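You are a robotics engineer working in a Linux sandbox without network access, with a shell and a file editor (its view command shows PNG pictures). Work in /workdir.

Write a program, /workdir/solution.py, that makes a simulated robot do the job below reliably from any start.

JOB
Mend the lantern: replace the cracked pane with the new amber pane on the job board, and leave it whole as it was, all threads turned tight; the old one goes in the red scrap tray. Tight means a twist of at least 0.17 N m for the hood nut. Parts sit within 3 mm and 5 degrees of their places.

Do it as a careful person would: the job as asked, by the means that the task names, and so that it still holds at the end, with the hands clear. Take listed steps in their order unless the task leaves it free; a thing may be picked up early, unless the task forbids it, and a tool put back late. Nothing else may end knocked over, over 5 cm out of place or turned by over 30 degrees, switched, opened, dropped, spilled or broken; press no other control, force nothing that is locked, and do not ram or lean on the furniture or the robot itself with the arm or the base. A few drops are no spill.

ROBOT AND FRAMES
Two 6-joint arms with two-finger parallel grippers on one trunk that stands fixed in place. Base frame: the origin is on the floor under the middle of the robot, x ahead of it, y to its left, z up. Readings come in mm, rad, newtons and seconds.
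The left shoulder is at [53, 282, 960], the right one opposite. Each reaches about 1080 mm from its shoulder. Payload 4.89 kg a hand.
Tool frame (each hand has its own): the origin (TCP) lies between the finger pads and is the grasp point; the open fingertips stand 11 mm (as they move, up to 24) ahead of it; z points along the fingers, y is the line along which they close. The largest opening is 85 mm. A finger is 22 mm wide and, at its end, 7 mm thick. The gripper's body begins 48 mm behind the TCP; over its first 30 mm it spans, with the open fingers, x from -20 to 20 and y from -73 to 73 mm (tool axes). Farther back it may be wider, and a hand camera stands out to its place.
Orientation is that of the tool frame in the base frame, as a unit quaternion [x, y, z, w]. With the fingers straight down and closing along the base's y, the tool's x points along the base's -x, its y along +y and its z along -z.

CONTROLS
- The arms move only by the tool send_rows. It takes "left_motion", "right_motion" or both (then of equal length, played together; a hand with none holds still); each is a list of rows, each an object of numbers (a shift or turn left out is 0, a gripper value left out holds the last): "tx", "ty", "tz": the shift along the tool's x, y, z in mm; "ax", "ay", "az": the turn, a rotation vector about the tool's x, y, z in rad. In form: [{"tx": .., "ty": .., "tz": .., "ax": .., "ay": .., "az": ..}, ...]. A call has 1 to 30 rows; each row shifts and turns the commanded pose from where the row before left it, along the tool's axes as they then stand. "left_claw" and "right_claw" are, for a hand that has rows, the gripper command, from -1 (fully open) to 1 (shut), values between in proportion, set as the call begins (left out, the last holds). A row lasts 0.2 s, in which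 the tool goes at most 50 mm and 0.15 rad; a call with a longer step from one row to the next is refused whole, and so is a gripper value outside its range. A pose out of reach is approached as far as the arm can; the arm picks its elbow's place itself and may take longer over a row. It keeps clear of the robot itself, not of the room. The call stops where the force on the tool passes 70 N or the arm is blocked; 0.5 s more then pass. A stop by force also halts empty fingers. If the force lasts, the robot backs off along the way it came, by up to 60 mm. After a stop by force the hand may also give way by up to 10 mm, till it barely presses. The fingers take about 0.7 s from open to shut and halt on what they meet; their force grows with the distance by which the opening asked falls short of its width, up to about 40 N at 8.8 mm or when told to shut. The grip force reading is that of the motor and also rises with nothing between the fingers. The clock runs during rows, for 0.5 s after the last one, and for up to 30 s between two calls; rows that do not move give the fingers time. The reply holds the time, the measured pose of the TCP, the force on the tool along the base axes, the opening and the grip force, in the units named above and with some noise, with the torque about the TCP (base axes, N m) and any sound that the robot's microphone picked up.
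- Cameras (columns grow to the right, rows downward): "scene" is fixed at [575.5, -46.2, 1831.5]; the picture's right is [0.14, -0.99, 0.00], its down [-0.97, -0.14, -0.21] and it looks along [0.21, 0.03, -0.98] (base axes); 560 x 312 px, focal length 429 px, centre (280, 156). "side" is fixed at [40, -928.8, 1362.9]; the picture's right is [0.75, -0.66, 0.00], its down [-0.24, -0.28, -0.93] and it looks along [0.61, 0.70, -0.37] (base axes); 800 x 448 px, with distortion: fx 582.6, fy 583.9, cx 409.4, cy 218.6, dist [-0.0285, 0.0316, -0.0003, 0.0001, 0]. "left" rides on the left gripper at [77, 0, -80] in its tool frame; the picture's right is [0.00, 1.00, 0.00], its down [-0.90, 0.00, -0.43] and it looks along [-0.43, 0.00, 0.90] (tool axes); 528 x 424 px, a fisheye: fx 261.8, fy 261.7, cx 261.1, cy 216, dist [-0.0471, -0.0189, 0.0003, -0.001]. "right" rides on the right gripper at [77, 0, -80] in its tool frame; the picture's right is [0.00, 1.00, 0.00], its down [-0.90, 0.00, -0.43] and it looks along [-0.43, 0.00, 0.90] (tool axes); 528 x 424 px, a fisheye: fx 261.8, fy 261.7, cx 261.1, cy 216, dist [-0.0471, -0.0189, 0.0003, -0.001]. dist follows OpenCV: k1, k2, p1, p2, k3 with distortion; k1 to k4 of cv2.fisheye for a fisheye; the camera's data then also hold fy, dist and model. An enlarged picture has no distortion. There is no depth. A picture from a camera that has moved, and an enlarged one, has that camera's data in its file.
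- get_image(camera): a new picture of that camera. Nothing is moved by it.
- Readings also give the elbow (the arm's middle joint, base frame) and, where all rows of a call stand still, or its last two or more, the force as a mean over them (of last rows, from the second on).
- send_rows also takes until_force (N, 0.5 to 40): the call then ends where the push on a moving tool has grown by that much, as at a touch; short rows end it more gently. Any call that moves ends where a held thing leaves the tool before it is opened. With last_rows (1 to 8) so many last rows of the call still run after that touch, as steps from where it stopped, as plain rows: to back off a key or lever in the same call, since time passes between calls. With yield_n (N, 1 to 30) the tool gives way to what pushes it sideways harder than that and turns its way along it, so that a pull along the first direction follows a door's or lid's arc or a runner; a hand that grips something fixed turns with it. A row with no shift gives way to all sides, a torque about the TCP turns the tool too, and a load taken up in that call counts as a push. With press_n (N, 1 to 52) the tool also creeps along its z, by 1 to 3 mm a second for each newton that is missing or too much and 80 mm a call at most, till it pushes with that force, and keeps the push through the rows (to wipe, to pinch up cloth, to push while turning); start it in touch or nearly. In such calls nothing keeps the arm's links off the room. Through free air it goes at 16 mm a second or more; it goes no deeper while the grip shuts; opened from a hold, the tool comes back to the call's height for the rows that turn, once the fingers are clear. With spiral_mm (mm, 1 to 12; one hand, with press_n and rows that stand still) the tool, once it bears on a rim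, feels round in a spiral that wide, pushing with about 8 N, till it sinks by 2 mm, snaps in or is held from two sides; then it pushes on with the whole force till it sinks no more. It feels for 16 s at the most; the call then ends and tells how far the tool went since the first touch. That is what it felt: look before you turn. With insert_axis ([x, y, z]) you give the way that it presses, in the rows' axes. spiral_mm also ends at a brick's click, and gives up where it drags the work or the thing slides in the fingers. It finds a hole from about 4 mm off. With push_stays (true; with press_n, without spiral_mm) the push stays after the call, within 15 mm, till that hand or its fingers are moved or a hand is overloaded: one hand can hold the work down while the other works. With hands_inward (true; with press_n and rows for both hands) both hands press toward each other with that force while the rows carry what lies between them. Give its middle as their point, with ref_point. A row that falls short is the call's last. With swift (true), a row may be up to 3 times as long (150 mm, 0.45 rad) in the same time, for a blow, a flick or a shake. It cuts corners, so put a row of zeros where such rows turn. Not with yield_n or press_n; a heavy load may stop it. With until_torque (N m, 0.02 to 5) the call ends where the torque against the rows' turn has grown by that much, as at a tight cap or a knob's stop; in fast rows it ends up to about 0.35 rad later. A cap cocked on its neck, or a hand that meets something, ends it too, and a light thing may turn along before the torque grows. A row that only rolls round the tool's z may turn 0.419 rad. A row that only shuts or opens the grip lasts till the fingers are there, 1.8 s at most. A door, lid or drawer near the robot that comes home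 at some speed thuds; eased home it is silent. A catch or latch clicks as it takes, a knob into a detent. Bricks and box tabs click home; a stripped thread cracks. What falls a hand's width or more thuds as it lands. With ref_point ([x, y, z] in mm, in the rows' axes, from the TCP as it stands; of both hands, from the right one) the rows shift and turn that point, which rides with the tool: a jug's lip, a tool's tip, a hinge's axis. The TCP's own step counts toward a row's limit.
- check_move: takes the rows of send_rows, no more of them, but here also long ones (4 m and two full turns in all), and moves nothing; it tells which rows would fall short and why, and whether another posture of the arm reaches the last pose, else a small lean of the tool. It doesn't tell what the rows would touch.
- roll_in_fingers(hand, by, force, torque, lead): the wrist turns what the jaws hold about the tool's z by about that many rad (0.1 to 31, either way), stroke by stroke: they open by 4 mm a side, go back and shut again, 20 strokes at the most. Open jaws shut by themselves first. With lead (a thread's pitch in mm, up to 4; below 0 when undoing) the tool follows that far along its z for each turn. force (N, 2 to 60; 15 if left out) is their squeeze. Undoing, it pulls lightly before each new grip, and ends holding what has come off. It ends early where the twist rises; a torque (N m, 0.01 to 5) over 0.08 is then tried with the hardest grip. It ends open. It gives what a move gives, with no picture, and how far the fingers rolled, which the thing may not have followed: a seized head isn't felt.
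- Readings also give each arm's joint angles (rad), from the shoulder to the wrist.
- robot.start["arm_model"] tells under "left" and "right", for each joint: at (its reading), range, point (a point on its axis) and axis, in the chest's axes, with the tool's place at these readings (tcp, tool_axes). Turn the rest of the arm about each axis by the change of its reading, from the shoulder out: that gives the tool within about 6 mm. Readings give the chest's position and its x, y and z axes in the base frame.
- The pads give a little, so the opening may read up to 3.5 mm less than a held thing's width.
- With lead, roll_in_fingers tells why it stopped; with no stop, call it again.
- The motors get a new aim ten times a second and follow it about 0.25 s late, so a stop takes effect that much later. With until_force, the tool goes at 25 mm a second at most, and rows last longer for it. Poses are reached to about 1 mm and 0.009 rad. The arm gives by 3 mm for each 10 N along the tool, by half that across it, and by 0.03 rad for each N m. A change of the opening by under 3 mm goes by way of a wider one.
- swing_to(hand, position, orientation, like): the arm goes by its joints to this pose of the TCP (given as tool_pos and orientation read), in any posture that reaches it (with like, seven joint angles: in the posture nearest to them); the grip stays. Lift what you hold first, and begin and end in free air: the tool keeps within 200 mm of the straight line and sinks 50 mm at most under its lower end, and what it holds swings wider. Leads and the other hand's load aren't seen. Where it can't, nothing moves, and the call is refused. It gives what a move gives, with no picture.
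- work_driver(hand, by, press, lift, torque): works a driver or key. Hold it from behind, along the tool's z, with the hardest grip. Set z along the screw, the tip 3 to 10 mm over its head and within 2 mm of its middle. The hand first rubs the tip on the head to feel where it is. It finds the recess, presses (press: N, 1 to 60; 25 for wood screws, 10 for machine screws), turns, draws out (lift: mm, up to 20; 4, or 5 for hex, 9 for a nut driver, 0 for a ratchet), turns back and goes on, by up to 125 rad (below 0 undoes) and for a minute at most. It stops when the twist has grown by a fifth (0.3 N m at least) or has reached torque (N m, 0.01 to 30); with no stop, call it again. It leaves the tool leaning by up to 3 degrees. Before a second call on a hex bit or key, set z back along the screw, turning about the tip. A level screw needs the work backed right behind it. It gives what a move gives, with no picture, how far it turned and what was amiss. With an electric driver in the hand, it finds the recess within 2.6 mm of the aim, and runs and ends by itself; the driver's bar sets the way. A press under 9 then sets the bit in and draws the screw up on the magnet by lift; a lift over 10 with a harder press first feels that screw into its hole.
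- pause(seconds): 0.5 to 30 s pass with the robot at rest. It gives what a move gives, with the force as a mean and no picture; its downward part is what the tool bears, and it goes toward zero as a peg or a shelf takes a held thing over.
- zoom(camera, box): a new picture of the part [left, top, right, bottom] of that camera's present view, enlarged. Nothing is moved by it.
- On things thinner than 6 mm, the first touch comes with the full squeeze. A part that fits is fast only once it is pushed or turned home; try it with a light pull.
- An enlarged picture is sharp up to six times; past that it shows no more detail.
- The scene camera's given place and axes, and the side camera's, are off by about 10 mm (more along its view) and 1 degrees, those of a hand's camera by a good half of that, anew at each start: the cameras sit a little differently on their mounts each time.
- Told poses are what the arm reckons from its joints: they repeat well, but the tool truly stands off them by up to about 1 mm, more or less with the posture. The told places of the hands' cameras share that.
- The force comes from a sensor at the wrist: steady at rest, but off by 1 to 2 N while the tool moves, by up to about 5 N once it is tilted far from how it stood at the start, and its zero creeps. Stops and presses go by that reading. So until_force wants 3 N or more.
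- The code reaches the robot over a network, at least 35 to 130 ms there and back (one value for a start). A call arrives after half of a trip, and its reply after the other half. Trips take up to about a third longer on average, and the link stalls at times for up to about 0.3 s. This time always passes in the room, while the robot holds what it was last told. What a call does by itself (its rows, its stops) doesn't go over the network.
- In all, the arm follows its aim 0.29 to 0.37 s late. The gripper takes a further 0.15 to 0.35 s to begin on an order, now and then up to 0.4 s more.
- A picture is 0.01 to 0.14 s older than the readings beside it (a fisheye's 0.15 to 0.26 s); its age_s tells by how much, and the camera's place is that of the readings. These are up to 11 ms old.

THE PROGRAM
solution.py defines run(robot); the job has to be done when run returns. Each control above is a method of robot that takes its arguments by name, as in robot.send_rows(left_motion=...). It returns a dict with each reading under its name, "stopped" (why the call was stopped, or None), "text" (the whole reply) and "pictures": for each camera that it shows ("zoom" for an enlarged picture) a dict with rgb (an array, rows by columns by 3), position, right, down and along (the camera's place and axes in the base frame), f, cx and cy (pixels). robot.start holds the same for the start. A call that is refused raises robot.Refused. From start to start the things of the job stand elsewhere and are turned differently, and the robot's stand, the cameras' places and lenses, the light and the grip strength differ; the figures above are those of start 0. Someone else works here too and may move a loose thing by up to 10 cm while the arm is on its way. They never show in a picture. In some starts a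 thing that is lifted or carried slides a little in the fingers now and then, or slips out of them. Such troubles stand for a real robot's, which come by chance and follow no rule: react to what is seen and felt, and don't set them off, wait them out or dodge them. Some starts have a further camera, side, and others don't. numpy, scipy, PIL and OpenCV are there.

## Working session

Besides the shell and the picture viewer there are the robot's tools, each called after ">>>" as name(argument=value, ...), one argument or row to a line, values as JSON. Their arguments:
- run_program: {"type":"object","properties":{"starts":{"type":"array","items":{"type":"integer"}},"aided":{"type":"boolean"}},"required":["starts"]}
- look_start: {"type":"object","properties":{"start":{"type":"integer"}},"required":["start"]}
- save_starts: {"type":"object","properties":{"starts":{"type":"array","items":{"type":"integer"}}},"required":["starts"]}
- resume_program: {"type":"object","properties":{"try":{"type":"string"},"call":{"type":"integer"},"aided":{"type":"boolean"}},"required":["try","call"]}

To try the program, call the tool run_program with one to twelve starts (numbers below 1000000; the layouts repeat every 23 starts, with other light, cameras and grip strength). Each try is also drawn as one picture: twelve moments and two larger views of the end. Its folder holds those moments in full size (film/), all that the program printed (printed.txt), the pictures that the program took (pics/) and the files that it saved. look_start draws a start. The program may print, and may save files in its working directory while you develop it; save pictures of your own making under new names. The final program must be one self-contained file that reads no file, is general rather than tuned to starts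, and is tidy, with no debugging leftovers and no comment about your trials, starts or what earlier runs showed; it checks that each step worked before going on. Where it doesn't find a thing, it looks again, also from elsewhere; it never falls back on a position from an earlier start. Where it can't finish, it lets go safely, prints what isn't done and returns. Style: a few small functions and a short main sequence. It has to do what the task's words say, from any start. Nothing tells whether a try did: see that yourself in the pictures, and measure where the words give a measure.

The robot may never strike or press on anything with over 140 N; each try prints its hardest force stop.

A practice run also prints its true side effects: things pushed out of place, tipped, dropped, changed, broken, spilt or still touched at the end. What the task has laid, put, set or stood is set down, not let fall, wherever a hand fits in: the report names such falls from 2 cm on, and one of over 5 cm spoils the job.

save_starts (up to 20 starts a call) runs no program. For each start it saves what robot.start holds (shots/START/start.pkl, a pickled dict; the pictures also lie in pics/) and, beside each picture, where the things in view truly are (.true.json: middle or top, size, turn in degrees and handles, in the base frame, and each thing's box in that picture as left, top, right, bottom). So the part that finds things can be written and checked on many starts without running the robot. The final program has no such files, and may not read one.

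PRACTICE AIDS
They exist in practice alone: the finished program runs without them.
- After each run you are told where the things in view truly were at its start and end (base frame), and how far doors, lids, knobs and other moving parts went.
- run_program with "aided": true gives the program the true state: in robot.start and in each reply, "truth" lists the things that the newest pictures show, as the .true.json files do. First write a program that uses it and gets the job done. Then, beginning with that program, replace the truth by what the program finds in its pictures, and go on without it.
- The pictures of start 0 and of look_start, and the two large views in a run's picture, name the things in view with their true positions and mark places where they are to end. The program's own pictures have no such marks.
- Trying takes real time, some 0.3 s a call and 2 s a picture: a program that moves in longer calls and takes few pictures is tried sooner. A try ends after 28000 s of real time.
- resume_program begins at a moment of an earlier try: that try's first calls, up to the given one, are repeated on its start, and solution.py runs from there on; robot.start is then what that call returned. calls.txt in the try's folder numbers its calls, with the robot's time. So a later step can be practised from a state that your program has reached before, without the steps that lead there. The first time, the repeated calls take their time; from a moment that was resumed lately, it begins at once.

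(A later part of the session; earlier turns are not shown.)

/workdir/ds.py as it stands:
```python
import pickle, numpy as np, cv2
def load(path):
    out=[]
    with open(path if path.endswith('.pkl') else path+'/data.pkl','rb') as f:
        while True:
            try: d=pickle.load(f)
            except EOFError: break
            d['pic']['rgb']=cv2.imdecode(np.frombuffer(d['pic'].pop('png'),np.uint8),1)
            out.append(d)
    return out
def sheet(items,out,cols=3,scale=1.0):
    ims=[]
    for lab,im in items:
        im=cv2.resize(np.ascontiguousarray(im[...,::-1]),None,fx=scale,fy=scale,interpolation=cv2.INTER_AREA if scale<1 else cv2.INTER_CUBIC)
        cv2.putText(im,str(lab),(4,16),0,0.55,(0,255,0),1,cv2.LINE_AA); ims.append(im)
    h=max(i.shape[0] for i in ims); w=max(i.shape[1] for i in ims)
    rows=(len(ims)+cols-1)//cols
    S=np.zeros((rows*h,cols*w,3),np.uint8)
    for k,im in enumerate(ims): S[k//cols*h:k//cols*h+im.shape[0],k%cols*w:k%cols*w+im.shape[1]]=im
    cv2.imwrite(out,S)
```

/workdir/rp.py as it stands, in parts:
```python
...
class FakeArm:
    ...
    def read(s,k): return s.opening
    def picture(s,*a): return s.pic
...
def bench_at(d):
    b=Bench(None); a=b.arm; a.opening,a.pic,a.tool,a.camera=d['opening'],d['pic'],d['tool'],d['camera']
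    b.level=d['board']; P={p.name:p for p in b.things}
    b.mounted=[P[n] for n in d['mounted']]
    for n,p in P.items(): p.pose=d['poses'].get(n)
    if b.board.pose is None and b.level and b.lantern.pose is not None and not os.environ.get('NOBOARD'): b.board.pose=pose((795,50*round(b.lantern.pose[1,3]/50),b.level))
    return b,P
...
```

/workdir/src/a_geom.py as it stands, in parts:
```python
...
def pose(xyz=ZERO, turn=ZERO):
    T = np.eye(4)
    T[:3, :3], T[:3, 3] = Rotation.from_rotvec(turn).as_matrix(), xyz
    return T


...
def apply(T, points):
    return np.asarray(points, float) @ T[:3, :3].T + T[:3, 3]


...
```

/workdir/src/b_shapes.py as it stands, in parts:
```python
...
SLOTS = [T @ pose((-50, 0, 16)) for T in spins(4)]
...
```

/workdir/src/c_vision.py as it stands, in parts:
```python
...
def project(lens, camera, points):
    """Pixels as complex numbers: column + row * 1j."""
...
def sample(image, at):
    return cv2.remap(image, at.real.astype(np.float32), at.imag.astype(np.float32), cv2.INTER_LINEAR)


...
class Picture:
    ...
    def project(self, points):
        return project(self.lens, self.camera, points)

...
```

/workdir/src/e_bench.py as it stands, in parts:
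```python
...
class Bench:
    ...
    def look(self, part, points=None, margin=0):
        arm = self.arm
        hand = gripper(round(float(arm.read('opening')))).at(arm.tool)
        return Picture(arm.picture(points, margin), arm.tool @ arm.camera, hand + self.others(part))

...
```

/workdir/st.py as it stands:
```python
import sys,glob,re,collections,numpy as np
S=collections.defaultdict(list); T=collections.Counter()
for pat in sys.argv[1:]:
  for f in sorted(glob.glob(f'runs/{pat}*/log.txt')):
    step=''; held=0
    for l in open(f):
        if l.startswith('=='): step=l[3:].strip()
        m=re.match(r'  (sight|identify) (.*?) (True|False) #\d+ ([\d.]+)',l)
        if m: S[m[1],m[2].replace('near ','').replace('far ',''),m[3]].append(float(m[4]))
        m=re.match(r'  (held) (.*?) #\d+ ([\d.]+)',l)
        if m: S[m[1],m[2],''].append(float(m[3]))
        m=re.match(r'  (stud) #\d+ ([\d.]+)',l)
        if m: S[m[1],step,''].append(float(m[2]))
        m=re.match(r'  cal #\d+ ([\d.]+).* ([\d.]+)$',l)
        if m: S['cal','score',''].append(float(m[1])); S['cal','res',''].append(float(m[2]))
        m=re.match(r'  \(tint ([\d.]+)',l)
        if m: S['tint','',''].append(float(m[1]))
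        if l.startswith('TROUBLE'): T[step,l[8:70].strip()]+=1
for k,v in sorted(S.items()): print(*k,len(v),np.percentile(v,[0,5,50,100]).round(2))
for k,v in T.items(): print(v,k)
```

```bash
cd /workdir; cat /tmp/rp115.txt | cut -c1-150 | head -50; echo; cat /tmp/t24.txt; echo; cat /tmp/rp22.txt | cut -c1-150; pgrep -af "rp.py|t24"; python3 st.py 034; grep -h plank runs/034_*/log.txt
```

```text
Counter({('new pane', 0): 48, ('scrap tray', 0): 48, ('near nut', 0): 4, ('keeper', 0): 3, ('far nut', 0): 3, ('hood', 0): 2, ('near nut', 2): 1})

cal res  96 [0.05 0.08 0.34 0.98]
cal score  96 [0.68 0.73 0.8  0.86]
held far nut  12 [0.77 0.77 0.8  0.93]
held hood  15 [0.64 0.64 0.69 0.79]
held keeper  14 [0.64 0.69 0.74 0.81]
held near nut  12 [0.77 0.77 0.81 0.88]
held new pane  12 [0.82 0.82 0.86 0.91]
identify cracked pane True 12 [0.85 0.89 0.94 0.95]
identify hood True 26 [0.79 0.84 0.86 0.9 ]
identify keeper False 2 [0.2  0.2  0.24 0.28]
identify keeper True 26 [0.65 0.67 0.72 0.79]
identify lantern False 1 [0.43 0.43 0.43 0.43]
identify lantern True 198 [0.59 0.64 0.73 0.8 ]
identify new pane True 24 [0.73 0.73 0.76 0.88]
identify nut False 2 [0.03 0.04 0.17 0.31]
identify nut True 50 [0.91 0.93 0.95 0.98]
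identify scrap tray True 24 [0.54 0.59 0.73 0.84]
sight cracked pane True 24 [0.35 0.37 0.57 0.76]
sight hood True 50 [0.64 0.72 0.79 0.85]
sight keeper False 1 [0.1 0.1 0.1 0.1]
sight keeper True 49 [0.59 0.67 0.78 0.85]
sight new pane True 24 [0.58 0.64 0.76 0.92]
sight nut False 1 [0.03 0.03 0.03 0.03]
sight nut True 97 [0.69 0.71 0.81 0.88]
stud fit_in hood  28 [0.76 0.76 0.81 0.89]
stud fit_in keeper  28 [0.81 0.81 0.87 0.92]
stud fit_in new pane  24 [0.79 0.81 0.87 0.92]
stud screw_on far nut  12 [0.73 0.74 0.8  0.84]
stud screw_on near nut  12 [0.75 0.76 0.81 0.86]
tint   136 [0.56 0.57 0.91 0.99]
1 ('screw_on far nut', 'the far nut is no longer where it was')
1 ('fit_in keeper', 'the fingers bumped into something at the keeper')
1 ('park near nut', 'the near nut slipped out of the fingers')
2 ('fit_in hood', 'the hood slipped out of the fingers')
1 ('fit_in keeper', 'the keeper is no longer where it was')
1 ('screw_on near nut', 'the near nut slipped out of the fingers')
  plank #7 0.90 0.71 0.70 0.61 [795.1  -1.5 755.2   0.1   0.1  -0.4]
  plank #7 0.90 0.73 0.69 0.64 [794.5   1.3 754.9  -0.    0.    0.3]
  plank #7 0.91 0.76 0.71 0.66 [795.1  50.7 755.7  -0.    0.   -0. ]
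  plank #7 0.92 0.73 0.72 0.68 [795.4   2.7 755.3   0.1   0.    0.5]
  plank #7 0.92 0.73 0.70 0.66 [796.3  -0.4 755.2  -0.   -0.   -0.2]
  plank #7 0.93 0.74 0.70 0.62 [794.9   1.  756.3  -0.1  -0.1   0.6]
  plank #7 0.93 0.75 0.72 0.61 [794.5 -49.9 755.6  -0.   -0.   -0.6]
  plank #8 0.93 0.76 0.69 0.66 [795.2   0.9 754.8   0.1  -0.1  -0.1]
  plank #7 0.91 0.74 0.68 0.68 [794.7 -48.2 755.7  -0.1   0.1   0.4]
  plank #7 0.92 0.73 0.69 0.66 [794.8  -0.6 755.    0.    0.1   0.2]
  plank #7 0.94 0.72 0.72 0.66 [794.3  -0.3 755.3   0.    0.    0. ]
  plank #7 0.93 0.74 0.70 0.66 [795.8   1.3 755.7  -0.1  -0.    0.1]
```

```bash
cd /workdir && grep -l "identify lantern False" runs/034_*/log.txt; grep -h -B12 -A12 "identify lantern False" runs/034_*/log.txt | grep -v "^  (" | cut -c1-180; echo ------; grep -B10 -A10 "bumped" runs/034_start118/log.txt | grep -v "^  (" | cut -c1-200
```

```text
runs/034_start123/log.txt
== survey None
    r t=2.1 n=7 [539.6, -340.0, 1078.0] F [0.3, 0.5, -0.2] Tz 0.0 op 85.3  
    l t=4.8 n=10 [719.8, 60.2, 1107.6] F [-0.2, 0.2, -0.2] Tz -0.01 op 85.3 {'t_claw': -1.0} 
  identify lantern False #2 0.43 0.43 0.42 0.42 [824.4   4.7 770.    0.    0.    0. ] -> None 
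  identify lantern True #3 0.66 0.66 0.53 0.51 [839.4   4.7 740.    0.    0.    0. ] -> [833.    5.7 749.2   0.1  -0.2  -0.6] 
  hunt lantern True #3 0.66 0.66 0.53 0.51
    l t=21.5 n=5 [728.0, 66.3, 1101.6] F [-0.1, -0.3, 0.1] Tz 0.0 op 85.3 {'t_claw': -1.0} 
  cal #4 0.85 0.85 0.84 0.15
    l t=23.8 n=7 [748.2, 36.5, 1017.0] F [-0.1, 0.3, 0.4] Tz 0.01 op 85.3 {'t_claw': -1.0} 
  cal #5 0.78 0.78 0.78 0.38
    l t=27.6 n=14 [748.1, 36.6, 1017.2] F [0.3, 0.1, 0.1] Tz -0.01 op 85.3 {'t_claw': -1.0} 
  cal #6 0.80 0.80 0.50 0.42
    l t=33.6 n=25 [748.2, 36.7, 1017.3] F [0.1, 0.0, 0.4] Tz 0.01 op 85.3 {'t_claw': -1.0} 
  cal #7 0.80 0.80 0.63 0.55
  calibrated left [-3.1 -5.1 -2.9  0.4 -0.6 -0.6] [825.4  -0.5 749.2   0.1  -0.2  -0.1] 
------
    l t=522.2 n=9 [795.9, 48.9, 1003.2] F [-0.3, 0.1, 0.5] Tz 0.01 op 85.2 {'t_claw': -1.0} 
  identify lantern True #52 0.78 0.78 0.77 0.77 [826.   48.5 755.6  -0.   -0.2   0.1] -> [826.   48.4 755.6  -0.1  -0.2   0. ] 
  stud #53 0.87 0.87 0.53 [775.4   98.64 901.31] [0.  0.1 0. ]
  stud #54 0.92 0.92 0.56 [875.57  -1.59 901.85] [ 0.1 -0.2  0. ]
    l t=526.5 n=10 [706.9, 250.7, 944.1] F [-0.4, -0.2, 0.6] Tz 0.01 op 35.6 {'t_claw': 0.15} 
    l t=532.1 n=12 [706.9, 251.0, 830.0] F [-0.5, -0.1, 1.0] Tz 0.02 op 35.6 {'_force': 8.0} 
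  sight keeper True #55 0.79 [707.6 200.8 755.8  -0.   -0.2   0.3] 
    l t=534.6 n=3 [706.9, 251.0, 797.9] F [-0.2, -0.3, 0.8] Tz 0.02 op 35.6 {'_force': 8.0} 
    l t=536.1 n=4 [707.0, 251.1, 788.2] F [-0.1, 0.2, 1.3] Tz 0.02 op 35.6 {'_force': 4.0} ['stopped in row 4 (left hand): the force on the tool changed by as much as was asked; the commanded pose now
TROUBLE the fingers bumped into something at the keeper
    l t=537.6 n=2 [707.0, 251.1, 788.2] F [-0.6, -0.2, 0.7] Tz 0.01 op 47.7 {'t_claw': -0.12} 
    l t=544.5 n=14 [706.5, 250.3, 944.4] F [-0.4, 0.0, 0.9] Tz 0.0 op 47.7 {'_force': 15.0} 
    l t=547.0 n=6 [676.5, 199.3, 1003.0] F [-0.4, -0.4, 0.9] Tz 0.01 op 85.2 {'t_claw': -1.0} 
  identify keeper False #56 0.28 0.28 0.20 0.20 [707.6 200.8 755.8  -0.   -0.2   0.3] -> [707.6 200.8 755.8  -0.   -0.2   0.3] 
    l t=551.2 n=8 [795.0, 266.8, 1003.1] F [-0.4, -0.3, 0.8] Tz 0.01 op 85.2 {'t_claw': -1.0} 
  identify keeper True #58 0.73 0.73 0.73 0.73 [768.3 199.3 755.7   0.    0.    0. ] -> [768.6 198.6 755.7   0.   -0.   -0.4] 
  hunt keeper True #58 0.73 0.73 0.73 0.73
```

```bash
cd /workdir && cat > t35.py <<'E'
from rp import *
V=[]
for run in sorted(glob.glob('runs/02[2345]_*')+glob.glob('runs/03[14]_*')):
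    import pickle
    with open(run+'/data.pkl','rb') as f:
        for k in range(40):
            d=pickle.load(f)
            if 'shows_crack' in d['tag']: break
    d['pic']['rgb']=cv2.imdecode(np.frombuffer(d['pic'].pop('png'),np.uint8),1)
    b,P=bench_at(d); picture=b.look(b.lantern)
    T=min((b.lantern.pose@s for s in SLOTS),key=lambda T:T[0,3])
    face = np.stack(np.meshgrid(0, np.arange(-34, 34, 0.5), np.arange(12, 100, 0.5)), -1)[:, 0]
    blue = sample(picture.colours, picture.project(apply(T, face)))[..., 2]
    V.append(np.percentile(cv2.morphologyEx(blue, cv2.MORPH_TOPHAT, np.ones((9, 9))), 97))
np.set_printoptions(precision=2); print(len(V),np.sort(V))
E
python3 t35.py; while pgrep -f rp.py >/dev/null; do sleep 10; [ $SECONDS -gt 520 ] && break; done; cut -c1-150 /tmp/rp22.txt
```

```text
72 [0.33 0.33 0.36 0.37 0.37 0.39 0.4  0.41 0.41 0.42 0.43 0.43 0.43 0.44 0.44 0.44 0.45 0.45 0.45 0.45 0.46 0.46 0.46 0.46 0.46 0.46 0.46 0.46 0.46 0.47 0.47 0.47 0.47 0.47 0.47 0.47 0.47 0.48 0.48
 0.48 0.48 0.48 0.48 0.48 0.48 0.49 0.49 0.49 0.5  0.5  0.5  0.5  0.51 0.51 0.51 0.51 0.51 0.51 0.51 0.52 0.52 0.52 0.53 0.53 0.53 0.53 0.54 0.55 0.55 0.55 0.55 0.56]
```

```bash
cd /workdir && cat mk.sh && ./mk.sh final && wc -l solution.py && awk 'length>130' solution.py | wc -l && python3 -m pyflakes solution.py; python3 -c "import ast;ast.parse(open('/workdir/solution.py').read())"; cat /tmp/rp22.txt | tail -20; ps aux | grep rp.py | head
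```

```text
#!/bin/bash
cd /workdir; cat src/[a-f]_*.py > solution.py; [ "$1" = final ] || cat src/dbg.py >> solution.py; python3 -m py_compile solution.py && wc -l solution.py
1155 solution.py
1155 solution.py
0
agent     9368  0.0  0.0   4320  2656 ?        S    05:08   0:00 grep rp.py
python3.13: No module named pyflakes
```

```bash
cd /workdir && sed -n 1,420p solution.py
```

```text
"""Mends the lantern: takes it apart, swaps the cracked pane for the new one and screws it together again.

Poses are 4 x 4 matrices in mm. Things are found by fitting their edges to the pictures of the hand cameras.
"""
from collections import namedtuple
from dataclasses import dataclass
from functools import cache
from itertools import product

import cv2
import numpy as np
from scipy.ndimage import binary_erosion
from scipy.optimize import least_squares
from scipy.spatial.transform import Rotation

DEG = np.pi / 180
ZERO = (0, 0, 0)
GRIP_AHEAD = 18.0


class Trouble(Exception):
    """A step did not work."""


# ---------------------------------------------------------------- poses

def pose(xyz=ZERO, turn=ZERO):
    T = np.eye(4)
    T[:3, :3], T[:3, 3] = Rotation.from_rotvec(turn).as_matrix(), xyz
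    return T


def spin(angle):
    return pose(turn=(0, 0, angle))


def pitch(angle):
    return pose(turn=(0, angle, 0))


def spins(n):
    return [spin(2 * np.pi * k / n) for k in range(n)]


def lifted(T, height):
    return pose((0, 0, height)) @ T


def inv(T):
    return np.linalg.inv(T)


def apply(T, points):
    return np.asarray(points, float) @ T[:3, :3].T + T[:3, 3]


def rotvec(T):
    return Rotation.from_matrix(T[:3, :3]).as_rotvec()


def yaw_of(T):
    return np.arctan2(-T[0, 1], T[1, 1])


def distance(A, B, axes=3):
    return np.linalg.norm((A - B)[:axes, 3])


def hand_pose(point, yaw, lean=0.0):
    """Tool pose with the fingers' ends at a point, leaning about the line along which they close."""
    return pose(point, (0, 0, yaw)) @ pitch(np.pi - lean) @ pose((0, 0, -GRIP_AHEAD))


def line(start, end, step):
    shift, turn = (end - start)[:3, 3], rotvec(inv(start) @ end)
    n = int(max(np.linalg.norm(shift) / step, np.linalg.norm(turn) / 0.14)) + 1
    return [pose(shift * k / n) @ start @ pose(turn=turn * k / n) for k in range(1, n + 1)]


def arc(start, centre, angle, rise=0.0, step=0.28):
    """Poses that turn about the upright axis through a point."""
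    n = int(abs(angle) / step) + 1
    return [pose(centre + (0, 0, rise * k / n), (0, 0, angle * k / n)) @ pose(-centre) @ start for k in range(1, n + 1)]


# ---------------------------------------------------------------- shapes

class Shape:
    """Edges (rows of point, direction and, on a round flank, its normal) and convex solids (rows of planes) of a thing."""

    def __init__(self, edges=(), solids=()):
        self.edges, self.solids = np.reshape(edges, (-1, 3, 3)), list(solids)
        self.points = self.edges[:, 0]

    def __add__(self, other):
        return Shape(np.concatenate([self.edges, other.edges]), self.solids + other.solids)

    def at(self, T):
        edges = self.edges @ T[:3, :3].T + [T[:3, 3], ZERO, ZERO]
        return Shape(edges, [planes @ inv(T) for planes in self.solids])

    def contains(self, points):
        return any((points @ planes[:, :3].T + planes[:, 3]).max(1).min() < 0 for planes in self.solids)

    def heights(self, T):
        z = apply(T, self.points)[:, 2]
        return z.min(), z.max()

    def hides(self, eye, points):
        """Which points lie behind a solid, seen from the eye."""
        hidden = np.zeros(len(points), bool)
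        for planes in self.solids:
            depth, slope = points @ planes[:, :3].T + planes[:, 3] + 0.15, (eye - points) @ planes[:, :3].T
            cut = -depth / np.where(slope == 0, 1e-9, slope)
            hidden |= np.where(slope < 0, cut, 0).max(1, initial=0) < np.where(slope < 0, 1, cut).min(1, initial=1)
        return hidden

    def seen_from(self, eye):
        """The edges that show; a round flank shows only where the line of sight grazes it."""
        sideways = np.cross(eye - self.points, self.edges[:, 1])
        askew = np.linalg.norm(np.cross(sideways, self.edges[:, 2]), axis=1)
        edges = self.edges[askew < 0.131 * np.linalg.norm(sideways, axis=1)]
        return edges[~self.hides(eye, edges[:, 0])]


def segment(a, b, step=4.0, normal=ZERO):
    span = np.subtract(b, a)
    n = max(2, int(np.linalg.norm(span) / step))
    return Shape([(a + span * (k + 0.5) / n, span / np.linalg.norm(span), normal) for k in range(n)])


def outline(dx, dy, z):
    corners = [(dx / 2, dy / 2, z), (-dx / 2, dy / 2, z), (-dx / 2, -dy / 2, z), (dx / 2, -dy / 2, z)]
    return sum((segment(corners[k - 1], corners[k]) for k in range(4)), Shape())


def circle(r, z, n=24):
    return Shape([(apply(T, (r, 0, z)), T[:3, 1], ZERO) for T in spins(n)])


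def block(dx, dy, low, high):
    return Shape(solids=[np.array([(1, 0, 0, -dx / 2), (-1, 0, 0, -dx / 2), (0, 1, 0, -dy / 2), (0, -1, 0, -dy / 2),
                                   (0, 0, -1, low), (0, 0, 1, -high)], float)])


def box(dx, dy, low, high):
    uprights = (segment((x, y, low), (x, y, high)) for x in (-dx / 2, dx / 2) for y in (-dy / 2, dy / 2))
    return sum(uprights, block(dx, dy, low, high) + outline(dx, dy, low) + outline(dx, dy, high))


def cylinder(r, low, high, n=24):
    planes = [(*T[:3, 0], -r) for T in spins(n)] + [(0, 0, -1, low), (0, 0, 1, -high)]
    return circle(r, low, n) + circle(r, high, n) + Shape(solids=[np.array(planes)])


def copies(shape, poses):
    return sum((shape.at(T) for T in poses), Shape())


def flank(r, low, high, step=2.0):
    return copies(segment((r, 0, low), (r, 0, high), step, (1, 0, 0)), spins(24))


@cache
def gripper(opening):
    finger = box(24, 13, -25, 24).at(pose((0, opening / 2 + 5.5, 0)))
    knuckle = box(42, 40, -50, -14).at(pose((0, opening / 2 + 20, 0)))
    return copies(finger + knuckle, spins(2)) + box(44, 150, -80, -48)


WRIST = box(92, 92, -260, -80) + box(68, 50, -120, -62).at(pose((76, 0, 0))) + box(26, 40, -124, -74).at(pose((-49, 0, 0)))
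STUDS = [pose((-50, 50, 146)), pose((50, -50, 146))]
SLOTS = [T @ pose((-50, 0, 16)) for T in spins(4)]
HOLES = [lifted(T, -146) for T in STUDS]
STUD = circle(1.8, 5) + circle(3, 3.8) + flank(3, -13, 3.5, 0.7)
NUT = (cylinder(12.2, 4, 14) + flank(12.2, 4, 14) + cylinder(7, 0, 4, 16) + flank(7, 0, 4)
       + circle(3.3, 14, 16) + circle(3.3, 0, 16))
HOOD = box(132, 132, 0, 4) + block(44, 44, 4, 20) + cylinder(12, 38, 52) + copies(circle(4, 4, 16), HOLES)
KEEPER = (copies(block(20, 120, 0, 10).at(pose((50, 0, 0))), spins(4))
          + copies(outline(120, 120, 0) + outline(80, 80, 0) + copies(circle(3.8, 0, 16), HOLES), [pose(), pose((0, 0, 10))]))
PANE = box(4, 88, 0, 115)
TRAY = (outline(150, 170, 28.5) + outline(150, 170, 1) + block(150, 170, 0, 4)
        + copies(block(3, 170, 0, 28.5).at(pose((73.5, 0, 0))) + block(150, 3, 0, 28.5).at(pose((0, 83.5, 0))), spins(2)))
BOARD_THICKNESS = 15
BOARD = outline(330, 840, 0) + block(326, 836, -BOARD_THICKNESS, -3)
POST = sum((segment((x, y, 16), (x, y, 132)) for x, y in ((5, 5), (5, -10), (-5, -10), (-10, -5), (-10, 5))),
           block(15, 15, 16, 132).at(pose((-2.5, -2.5, 0))))
FRAME = (block(130, 130, 0, 16) + outline(130, 130, 8) + copies(POST.at(pose((50, 50, 0))), spins(4))
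         + copies(circle(3, 4, 8), STUDS))
CLOSED = HOOD.at(pose((0, 0, 142))) + copies(NUT, STUDS)


# ---------------------------------------------------------------- pictures and fitting

FINE = (1, 1, 0.7, 0.5, 0.35, 0.35)  # how many mm an edge may be off, round by round of a fit
MEDIUM = (3, 2, 1.4) + FINE[1:]
ROUGH = (4, 4, 3, 3, 2, 2, 1.4, 1, 0.7, 0.5)

Match = namedtuple('Match', 'points pixels normals weights score')


def project(lens, camera, points):
    """Pixels as complex numbers: column + row * 1j."""
    p = apply(inv(camera), points)
    ray = (p[..., 0] + 1j * p[..., 1]) / np.maximum(p[..., 2], 1)
    if lens.get('model') == 'fisheye':
        angle = np.minimum(np.arctan(abs(ray)), 1.3)
        ray *= angle * np.polyval([*lens['dist'][::-1], 1], angle ** 2) / (abs(ray) + 1e-12)
    return ray * lens['f'] + lens['cx'] + 1j * lens['cy'] - (0.5 + 0.5j)


def sample(image, at):
    return cv2.remap(image, at.real.astype(np.float32), at.imag.astype(np.float32), cv2.INTER_LINEAR)


def look_up(labels, at):
    return labels.take((np.rint(at.imag) * labels.shape[1] + np.rint(at.real)).astype(int), mode='clip')


def across(field, at, normal):
    """Strength of the edges that run square to a normal."""
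    e, twice = sample(field, at), normal * normal
    return e[..., 0] * twice.real + e[..., 1] * twice.imag


def best(fits, expected=pose(), per_mm=0.0):
    """The fit with the highest score, less a penalty for its distance from an expected pose."""
    return max(fits, key=lambda fit: fit[1] - per_mm * distance(fit[0], expected))


class Picture:
    """A picture, the pose of its camera, and the shapes that stand in its view."""

    def __init__(self, lens, camera, cover):
        self.lens, self.camera, self.eye, self.cover = lens, camera, camera[:3, 3], cover
        self.colours = np.log(cv2.GaussianBlur(lens['rgb'].astype(np.float32), (0, 0), 0.8) + 15)
        dy, dx = np.gradient(self.colours, axis=(0, 1))
        self.edges = np.dstack([(dx * dx - dy * dy).sum(2), (2 * dx * dy).sum(2)])
        self.blots = np.zeros(self.edges.shape[:2], np.uint8)

    def project(self, points):
        return project(self.lens, self.camera, points)

    def scale(self, points):
        return self.lens['f'] / np.linalg.norm(points - self.eye, axis=-1)

    def shows(self, points):
        rows, columns = self.edges.shape[:2]
        off = self.project(points) - (columns + 1j * rows) / 2
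        sideways = abs(off) if self.lens.get('model') == 'fisheye' else abs(off.real)
        return (sideways < columns / 2 - 5) & (abs(off.imag) < rows / 2 - 5) & ~self.cover.hides(self.eye, points)

    def patches(self, points):
        """Numbers the smooth patches of the picture; gives the one that each point shows in, or 0."""
        _, labels = cv2.connectedComponents((np.linalg.norm(self.edges, axis=2) < 0.1 ** 2).astype(np.uint8), connectivity=4)
        return self.shows(points) * look_up(labels, self.project(points))

    def tinted(self, bounds):
        """Which pixels have a tint, or glare that may hide it."""
        green = self.colours[..., 1]
        return (cv2.inRange(-np.diff(self.colours), *bounds) > 0) | (green > green.max() - 0.06)

    def share_of_tint(self, points, bounds):
        """How much of the picture's patch that some points span has a tint."""
        at, patch = self.project(points), np.zeros(self.edges.shape[:2], np.uint8)
        cv2.fillConvexPoly(patch, cv2.convexHull(np.column_stack([at.real, at.imag]).astype(np.int32)), 1)
        return (patch & self.tinted(bounds)).sum() / (patch.sum() + 1)

    def keep_tint(self, bounds):
        self.edges *= cv2.dilate(self.tinted(bounds).astype(np.uint8), np.ones((7, 7)))[..., None]

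    def blot_out_cover(self):
        """Wipes out the edges that known things account for."""
        edges = self.cover.seen_from(self.eye)
        edges = edges[self.shows(edges[:, 0])]
        ends = self.project(edges[:, :1] + edges[:, 1:2] * [[-2], [2]])
        for (a, b), scale in zip(ends, self.scale(edges[:, 0])):
            cv2.line(self.blots, (round(a.real), round(a.imag)), (round(b.real), round(b.imag)), 1, int(3 + 2 * scale))
        self.edges[self.blots > 0] = 0

    def lines(self, edges, shift=0):
        """Pixels of edge points, and the edges' normals in the picture."""
        at = self.project(edges[:, 0] + shift)
        along = self.project(edges[:, 0] + edges[:, 1] + shift) - at
        return at, 1j * along / (abs(along) + 1e-9)

    def match(self, shape, reach):
        """For the visible edge points: the nearest clear edge in the picture and how well it agrees (0 to 1)."""
        own = shape.seen_from(self.eye)
        edges = own[self.shows(own[:, 0]) & (look_up(self.blots, self.project(own[:, 0])) == 0)]
        if len(edges) < 8:
            return None
        at, normal = self.lines(edges)
        scale = self.scale(edges[:, 0])
        width = np.maximum(reach * scale, 0.8)[:, None]
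        offsets = np.arange(-np.ceil(2.5 * width.max()) - 1, np.ceil(2.5 * width.max()) + 1.1, 0.5)
        strength = np.sqrt(np.maximum(across(self.edges, at[:, None] + normal[:, None] * offsets, normal[:, None]), 0))
        before, here, after = strength[:, :-4], strength[:, 2:-2], strength[:, 4:]
        peak = offsets[2:-2] + 0.5 * (after - before) / np.maximum(2 * here - before - after, 1e-6)
        is_peak = (here >= strength[:, 1:-3]) & (here >= strength[:, 3:-1]) & (here > np.maximum(before, after))
        agree = is_peak * here ** 2 / (here ** 2 + 0.04 ** 2) * np.exp(-0.5 * (peak / width) ** 2)
        nearest = np.arange(len(at)), agree.argmax(1)
        _, cell, crowd = np.unique(np.round(at / (3 * scale.mean())), return_inverse=True, return_counts=True)
        score = np.average(agree[nearest], weights=1 / crowd[cell]) * min(1, len(edges) / (0.6 * len(own)))
        return Match(edges[:, 0], at + normal * peak[nearest], normal / scale, agree[nearest], score)

    def fit(self, shape, guess, doubt, reaches=MEDIUM, axes=None):
        """The pose near a guess that lays a shape's edges on the picture's, and its score.

        The doubt in the guess is three shifts and three turns, along and about the base's axes or given ones.
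        """
        axes = pose(guess[:3, 3]) if axes is None else axes

        def moved(x):
            return axes @ pose(*(x * doubt).reshape(2, 3)) @ inv(axes) @ guess

        def errors(x):
            return ((self.project(apply(moved(x), points)) - found.pixels) * found.normals.conj()).real * weights

        x = np.zeros(6)
        for reach in reaches:
            found = self.match(shape.at(moved(x)), reach)
            if found is None:
                return guess, 0.0
            points, weights = apply(inv(moved(x)), found.points), np.sqrt(found.weights) / (2 * reach)
            error = errors(x)
            slopes = np.array([errors(x + step) - error for step in 0.01 * np.eye(6)]) / 0.01
            x -= np.linalg.solve(slopes @ slopes.T + np.eye(6), slopes @ error + x)
        return moved(x), found.score

    def search(self, shape, guess, extent, turns, step):
        """The poses, shifted and turned on the level from a guess, whose edges agree best with the picture."""
        xs, ys = (np.arange(-(e // step), e // step + 1) * step for e in extent)
        shifts = np.stack(np.meshgrid(xs, ys, 0, indexing='ij'), -1).reshape(-1, 1, 3)
        field = self.edges / (np.linalg.norm(self.edges, axis=2, keepdims=True) + 0.05 ** 2)
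        field = cv2.GaussianBlur(field, (0, 0), 0.35 * step * self.scale(guess[:3, 3]))
        poses = [pose(guess[:3, 3], (0, 0, a)) @ pose(-guess[:3, 3]) @ guess for a in turns]
        scores = []
        for T in poses:
            edges = shape.at(T).seen_from(self.eye)
            edges = edges[::len(edges) // 80 + 1]
            scores.append(np.concatenate([across(field, *self.lines(edges, some)).mean(1)
                                          for some in np.array_split(shifts, len(shifts) // 2000 + 1)]))
        turn, top = np.argmax(scores, 0), np.max(scores, 0).reshape(len(xs), len(ys))
        peaks = np.flatnonzero(top == cv2.dilate(top, np.ones((5, 5))))
        return [pose(shifts[k, 0]) @ poses[turn[k]] for k in peaks[np.argsort(-top.flat[peaks])[:4]]]


# ---------------------------------------------------------------- the arms

class Arm:
    """One arm, its camera and the part it holds (camera, hold: poses in the tool), and the grips that have failed."""

    def __init__(self, robot, name):
        self.robot, self.name, self.reply = robot, name, robot.start
        self.side = 1 if name == 'left' else -1
        self.shoulder = np.add(robot.start['chest position'], (60, 420 * self.side, 0))
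        self.lens = robot.start['pictures'][name]
        axes = Rotation.from_matrix(np.column_stack([self.lens[key] for key in ('right', 'down', 'along')]))
        self.camera = self.told_camera = inv(self.tool) @ pose(self.lens['position'], axes.as_rotvec())
        self.aim = self.tool
        self.part, self.hold, self.failed = None, None, []

    def read(self, key):
        return np.array(self.reply[f'{self.name}_{key}'], float)

    @property
    def tool(self):
        return pose(self.read('tool_pos'), Rotation.from_quat(self.read('orientation')).as_rotvec())

    def heading(self, point):
        """Direction of the arm's plane when its wrist is over a point."""
        x, y = (point - self.shoulder)[:2]
        return np.arctan2(y, x) + self.side * np.arcsin(134 / max(134, np.hypot(x, y)))

    def roll(self, T):
        return yaw_of(spin(-self.heading(T[:3, 3])) @ T)

    def spare_reach(self, T):
        """By how many mm the arm is short of being stretched at a tool pose."""
        wrist = apply(T, (0, 0, -242))
        plane = spin(self.heading(wrist))
        link = np.cross(T[:3, 2], plane[:3, 1])
        x, _, z = apply(inv(plane), wrist - 100 * link / np.linalg.norm(link) - self.shoulder)
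        return 817 - np.hypot(x, z)

    def strain(self, T):
        """How awkward a tool pose is."""
        tilt = np.arccos(np.clip(-T[2, 2], -1, 1))
        if tilt > 60 * DEG or abs(self.roll(T)) > 140 * DEG or self.spare_reach(T) < 10:
            return np.inf
        failures = sum(distance(T, F) < 15 and np.linalg.norm(rotvec(inv(F) @ T)) < 20 * DEG for F in self.failed)
        return abs(self.roll(T) + 0.1 * self.side) + 2 * tilt - self.spare_reach(T) / 1000 + max(0, failures - 1)

    def picture(self, points=None, margin=0):
        """The camera's whole view, or enlarged about some points with a margin in mm."""
        if points is None:
            return self.robot.get_image(camera=self.name)['pictures'][self.name]
        around = points[:, None] + margin * np.vstack([np.eye(3), -np.eye(3)])
        at = project(self.lens, self.tool @ self.camera, around)
        size = np.array(self.lens['rgb'].shape[1::-1])
        low = np.clip((at.real.min(), at.imag.min()), (40, 0), size - (80, 40))
        high = np.clip((at.real.max(), at.imag.max()), low + 40, size - (40, 0))
        return self.robot.zoom(camera=self.name, box=[int(edge) for edge in (*low, *high)])['pictures']['zoom']

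    def row_to(self, T):
        step = inv(self.aim) @ T
        shift, turn = step[:3, 3].round(1), rotvec(step).round(3)
        if abs(shift).max() < 0.15 and abs(turn).max() < 0.0015:
            shift, turn = np.zeros(3), np.zeros(3)
        self.aim = self.aim @ pose(shift, turn)
        return dict(zip(('tx', 'ty', 'tz', 'ax', 'ay', 'az'), map(float, (*shift, *turn))))

    def follow(self, poses, opening=None, still=0, **options):
        """Goes through tool poses; tells whether the robot stopped on the way."""
        poses = poses + poses[-1:] * still
        if opening is not None:
            options[f'{self.name}_claw'] = 1 - opening / 42.5
        for first in range(0, len(poses), 30):
            rows = [self.row_to(T) for T in poses[first:first + 30]]
```

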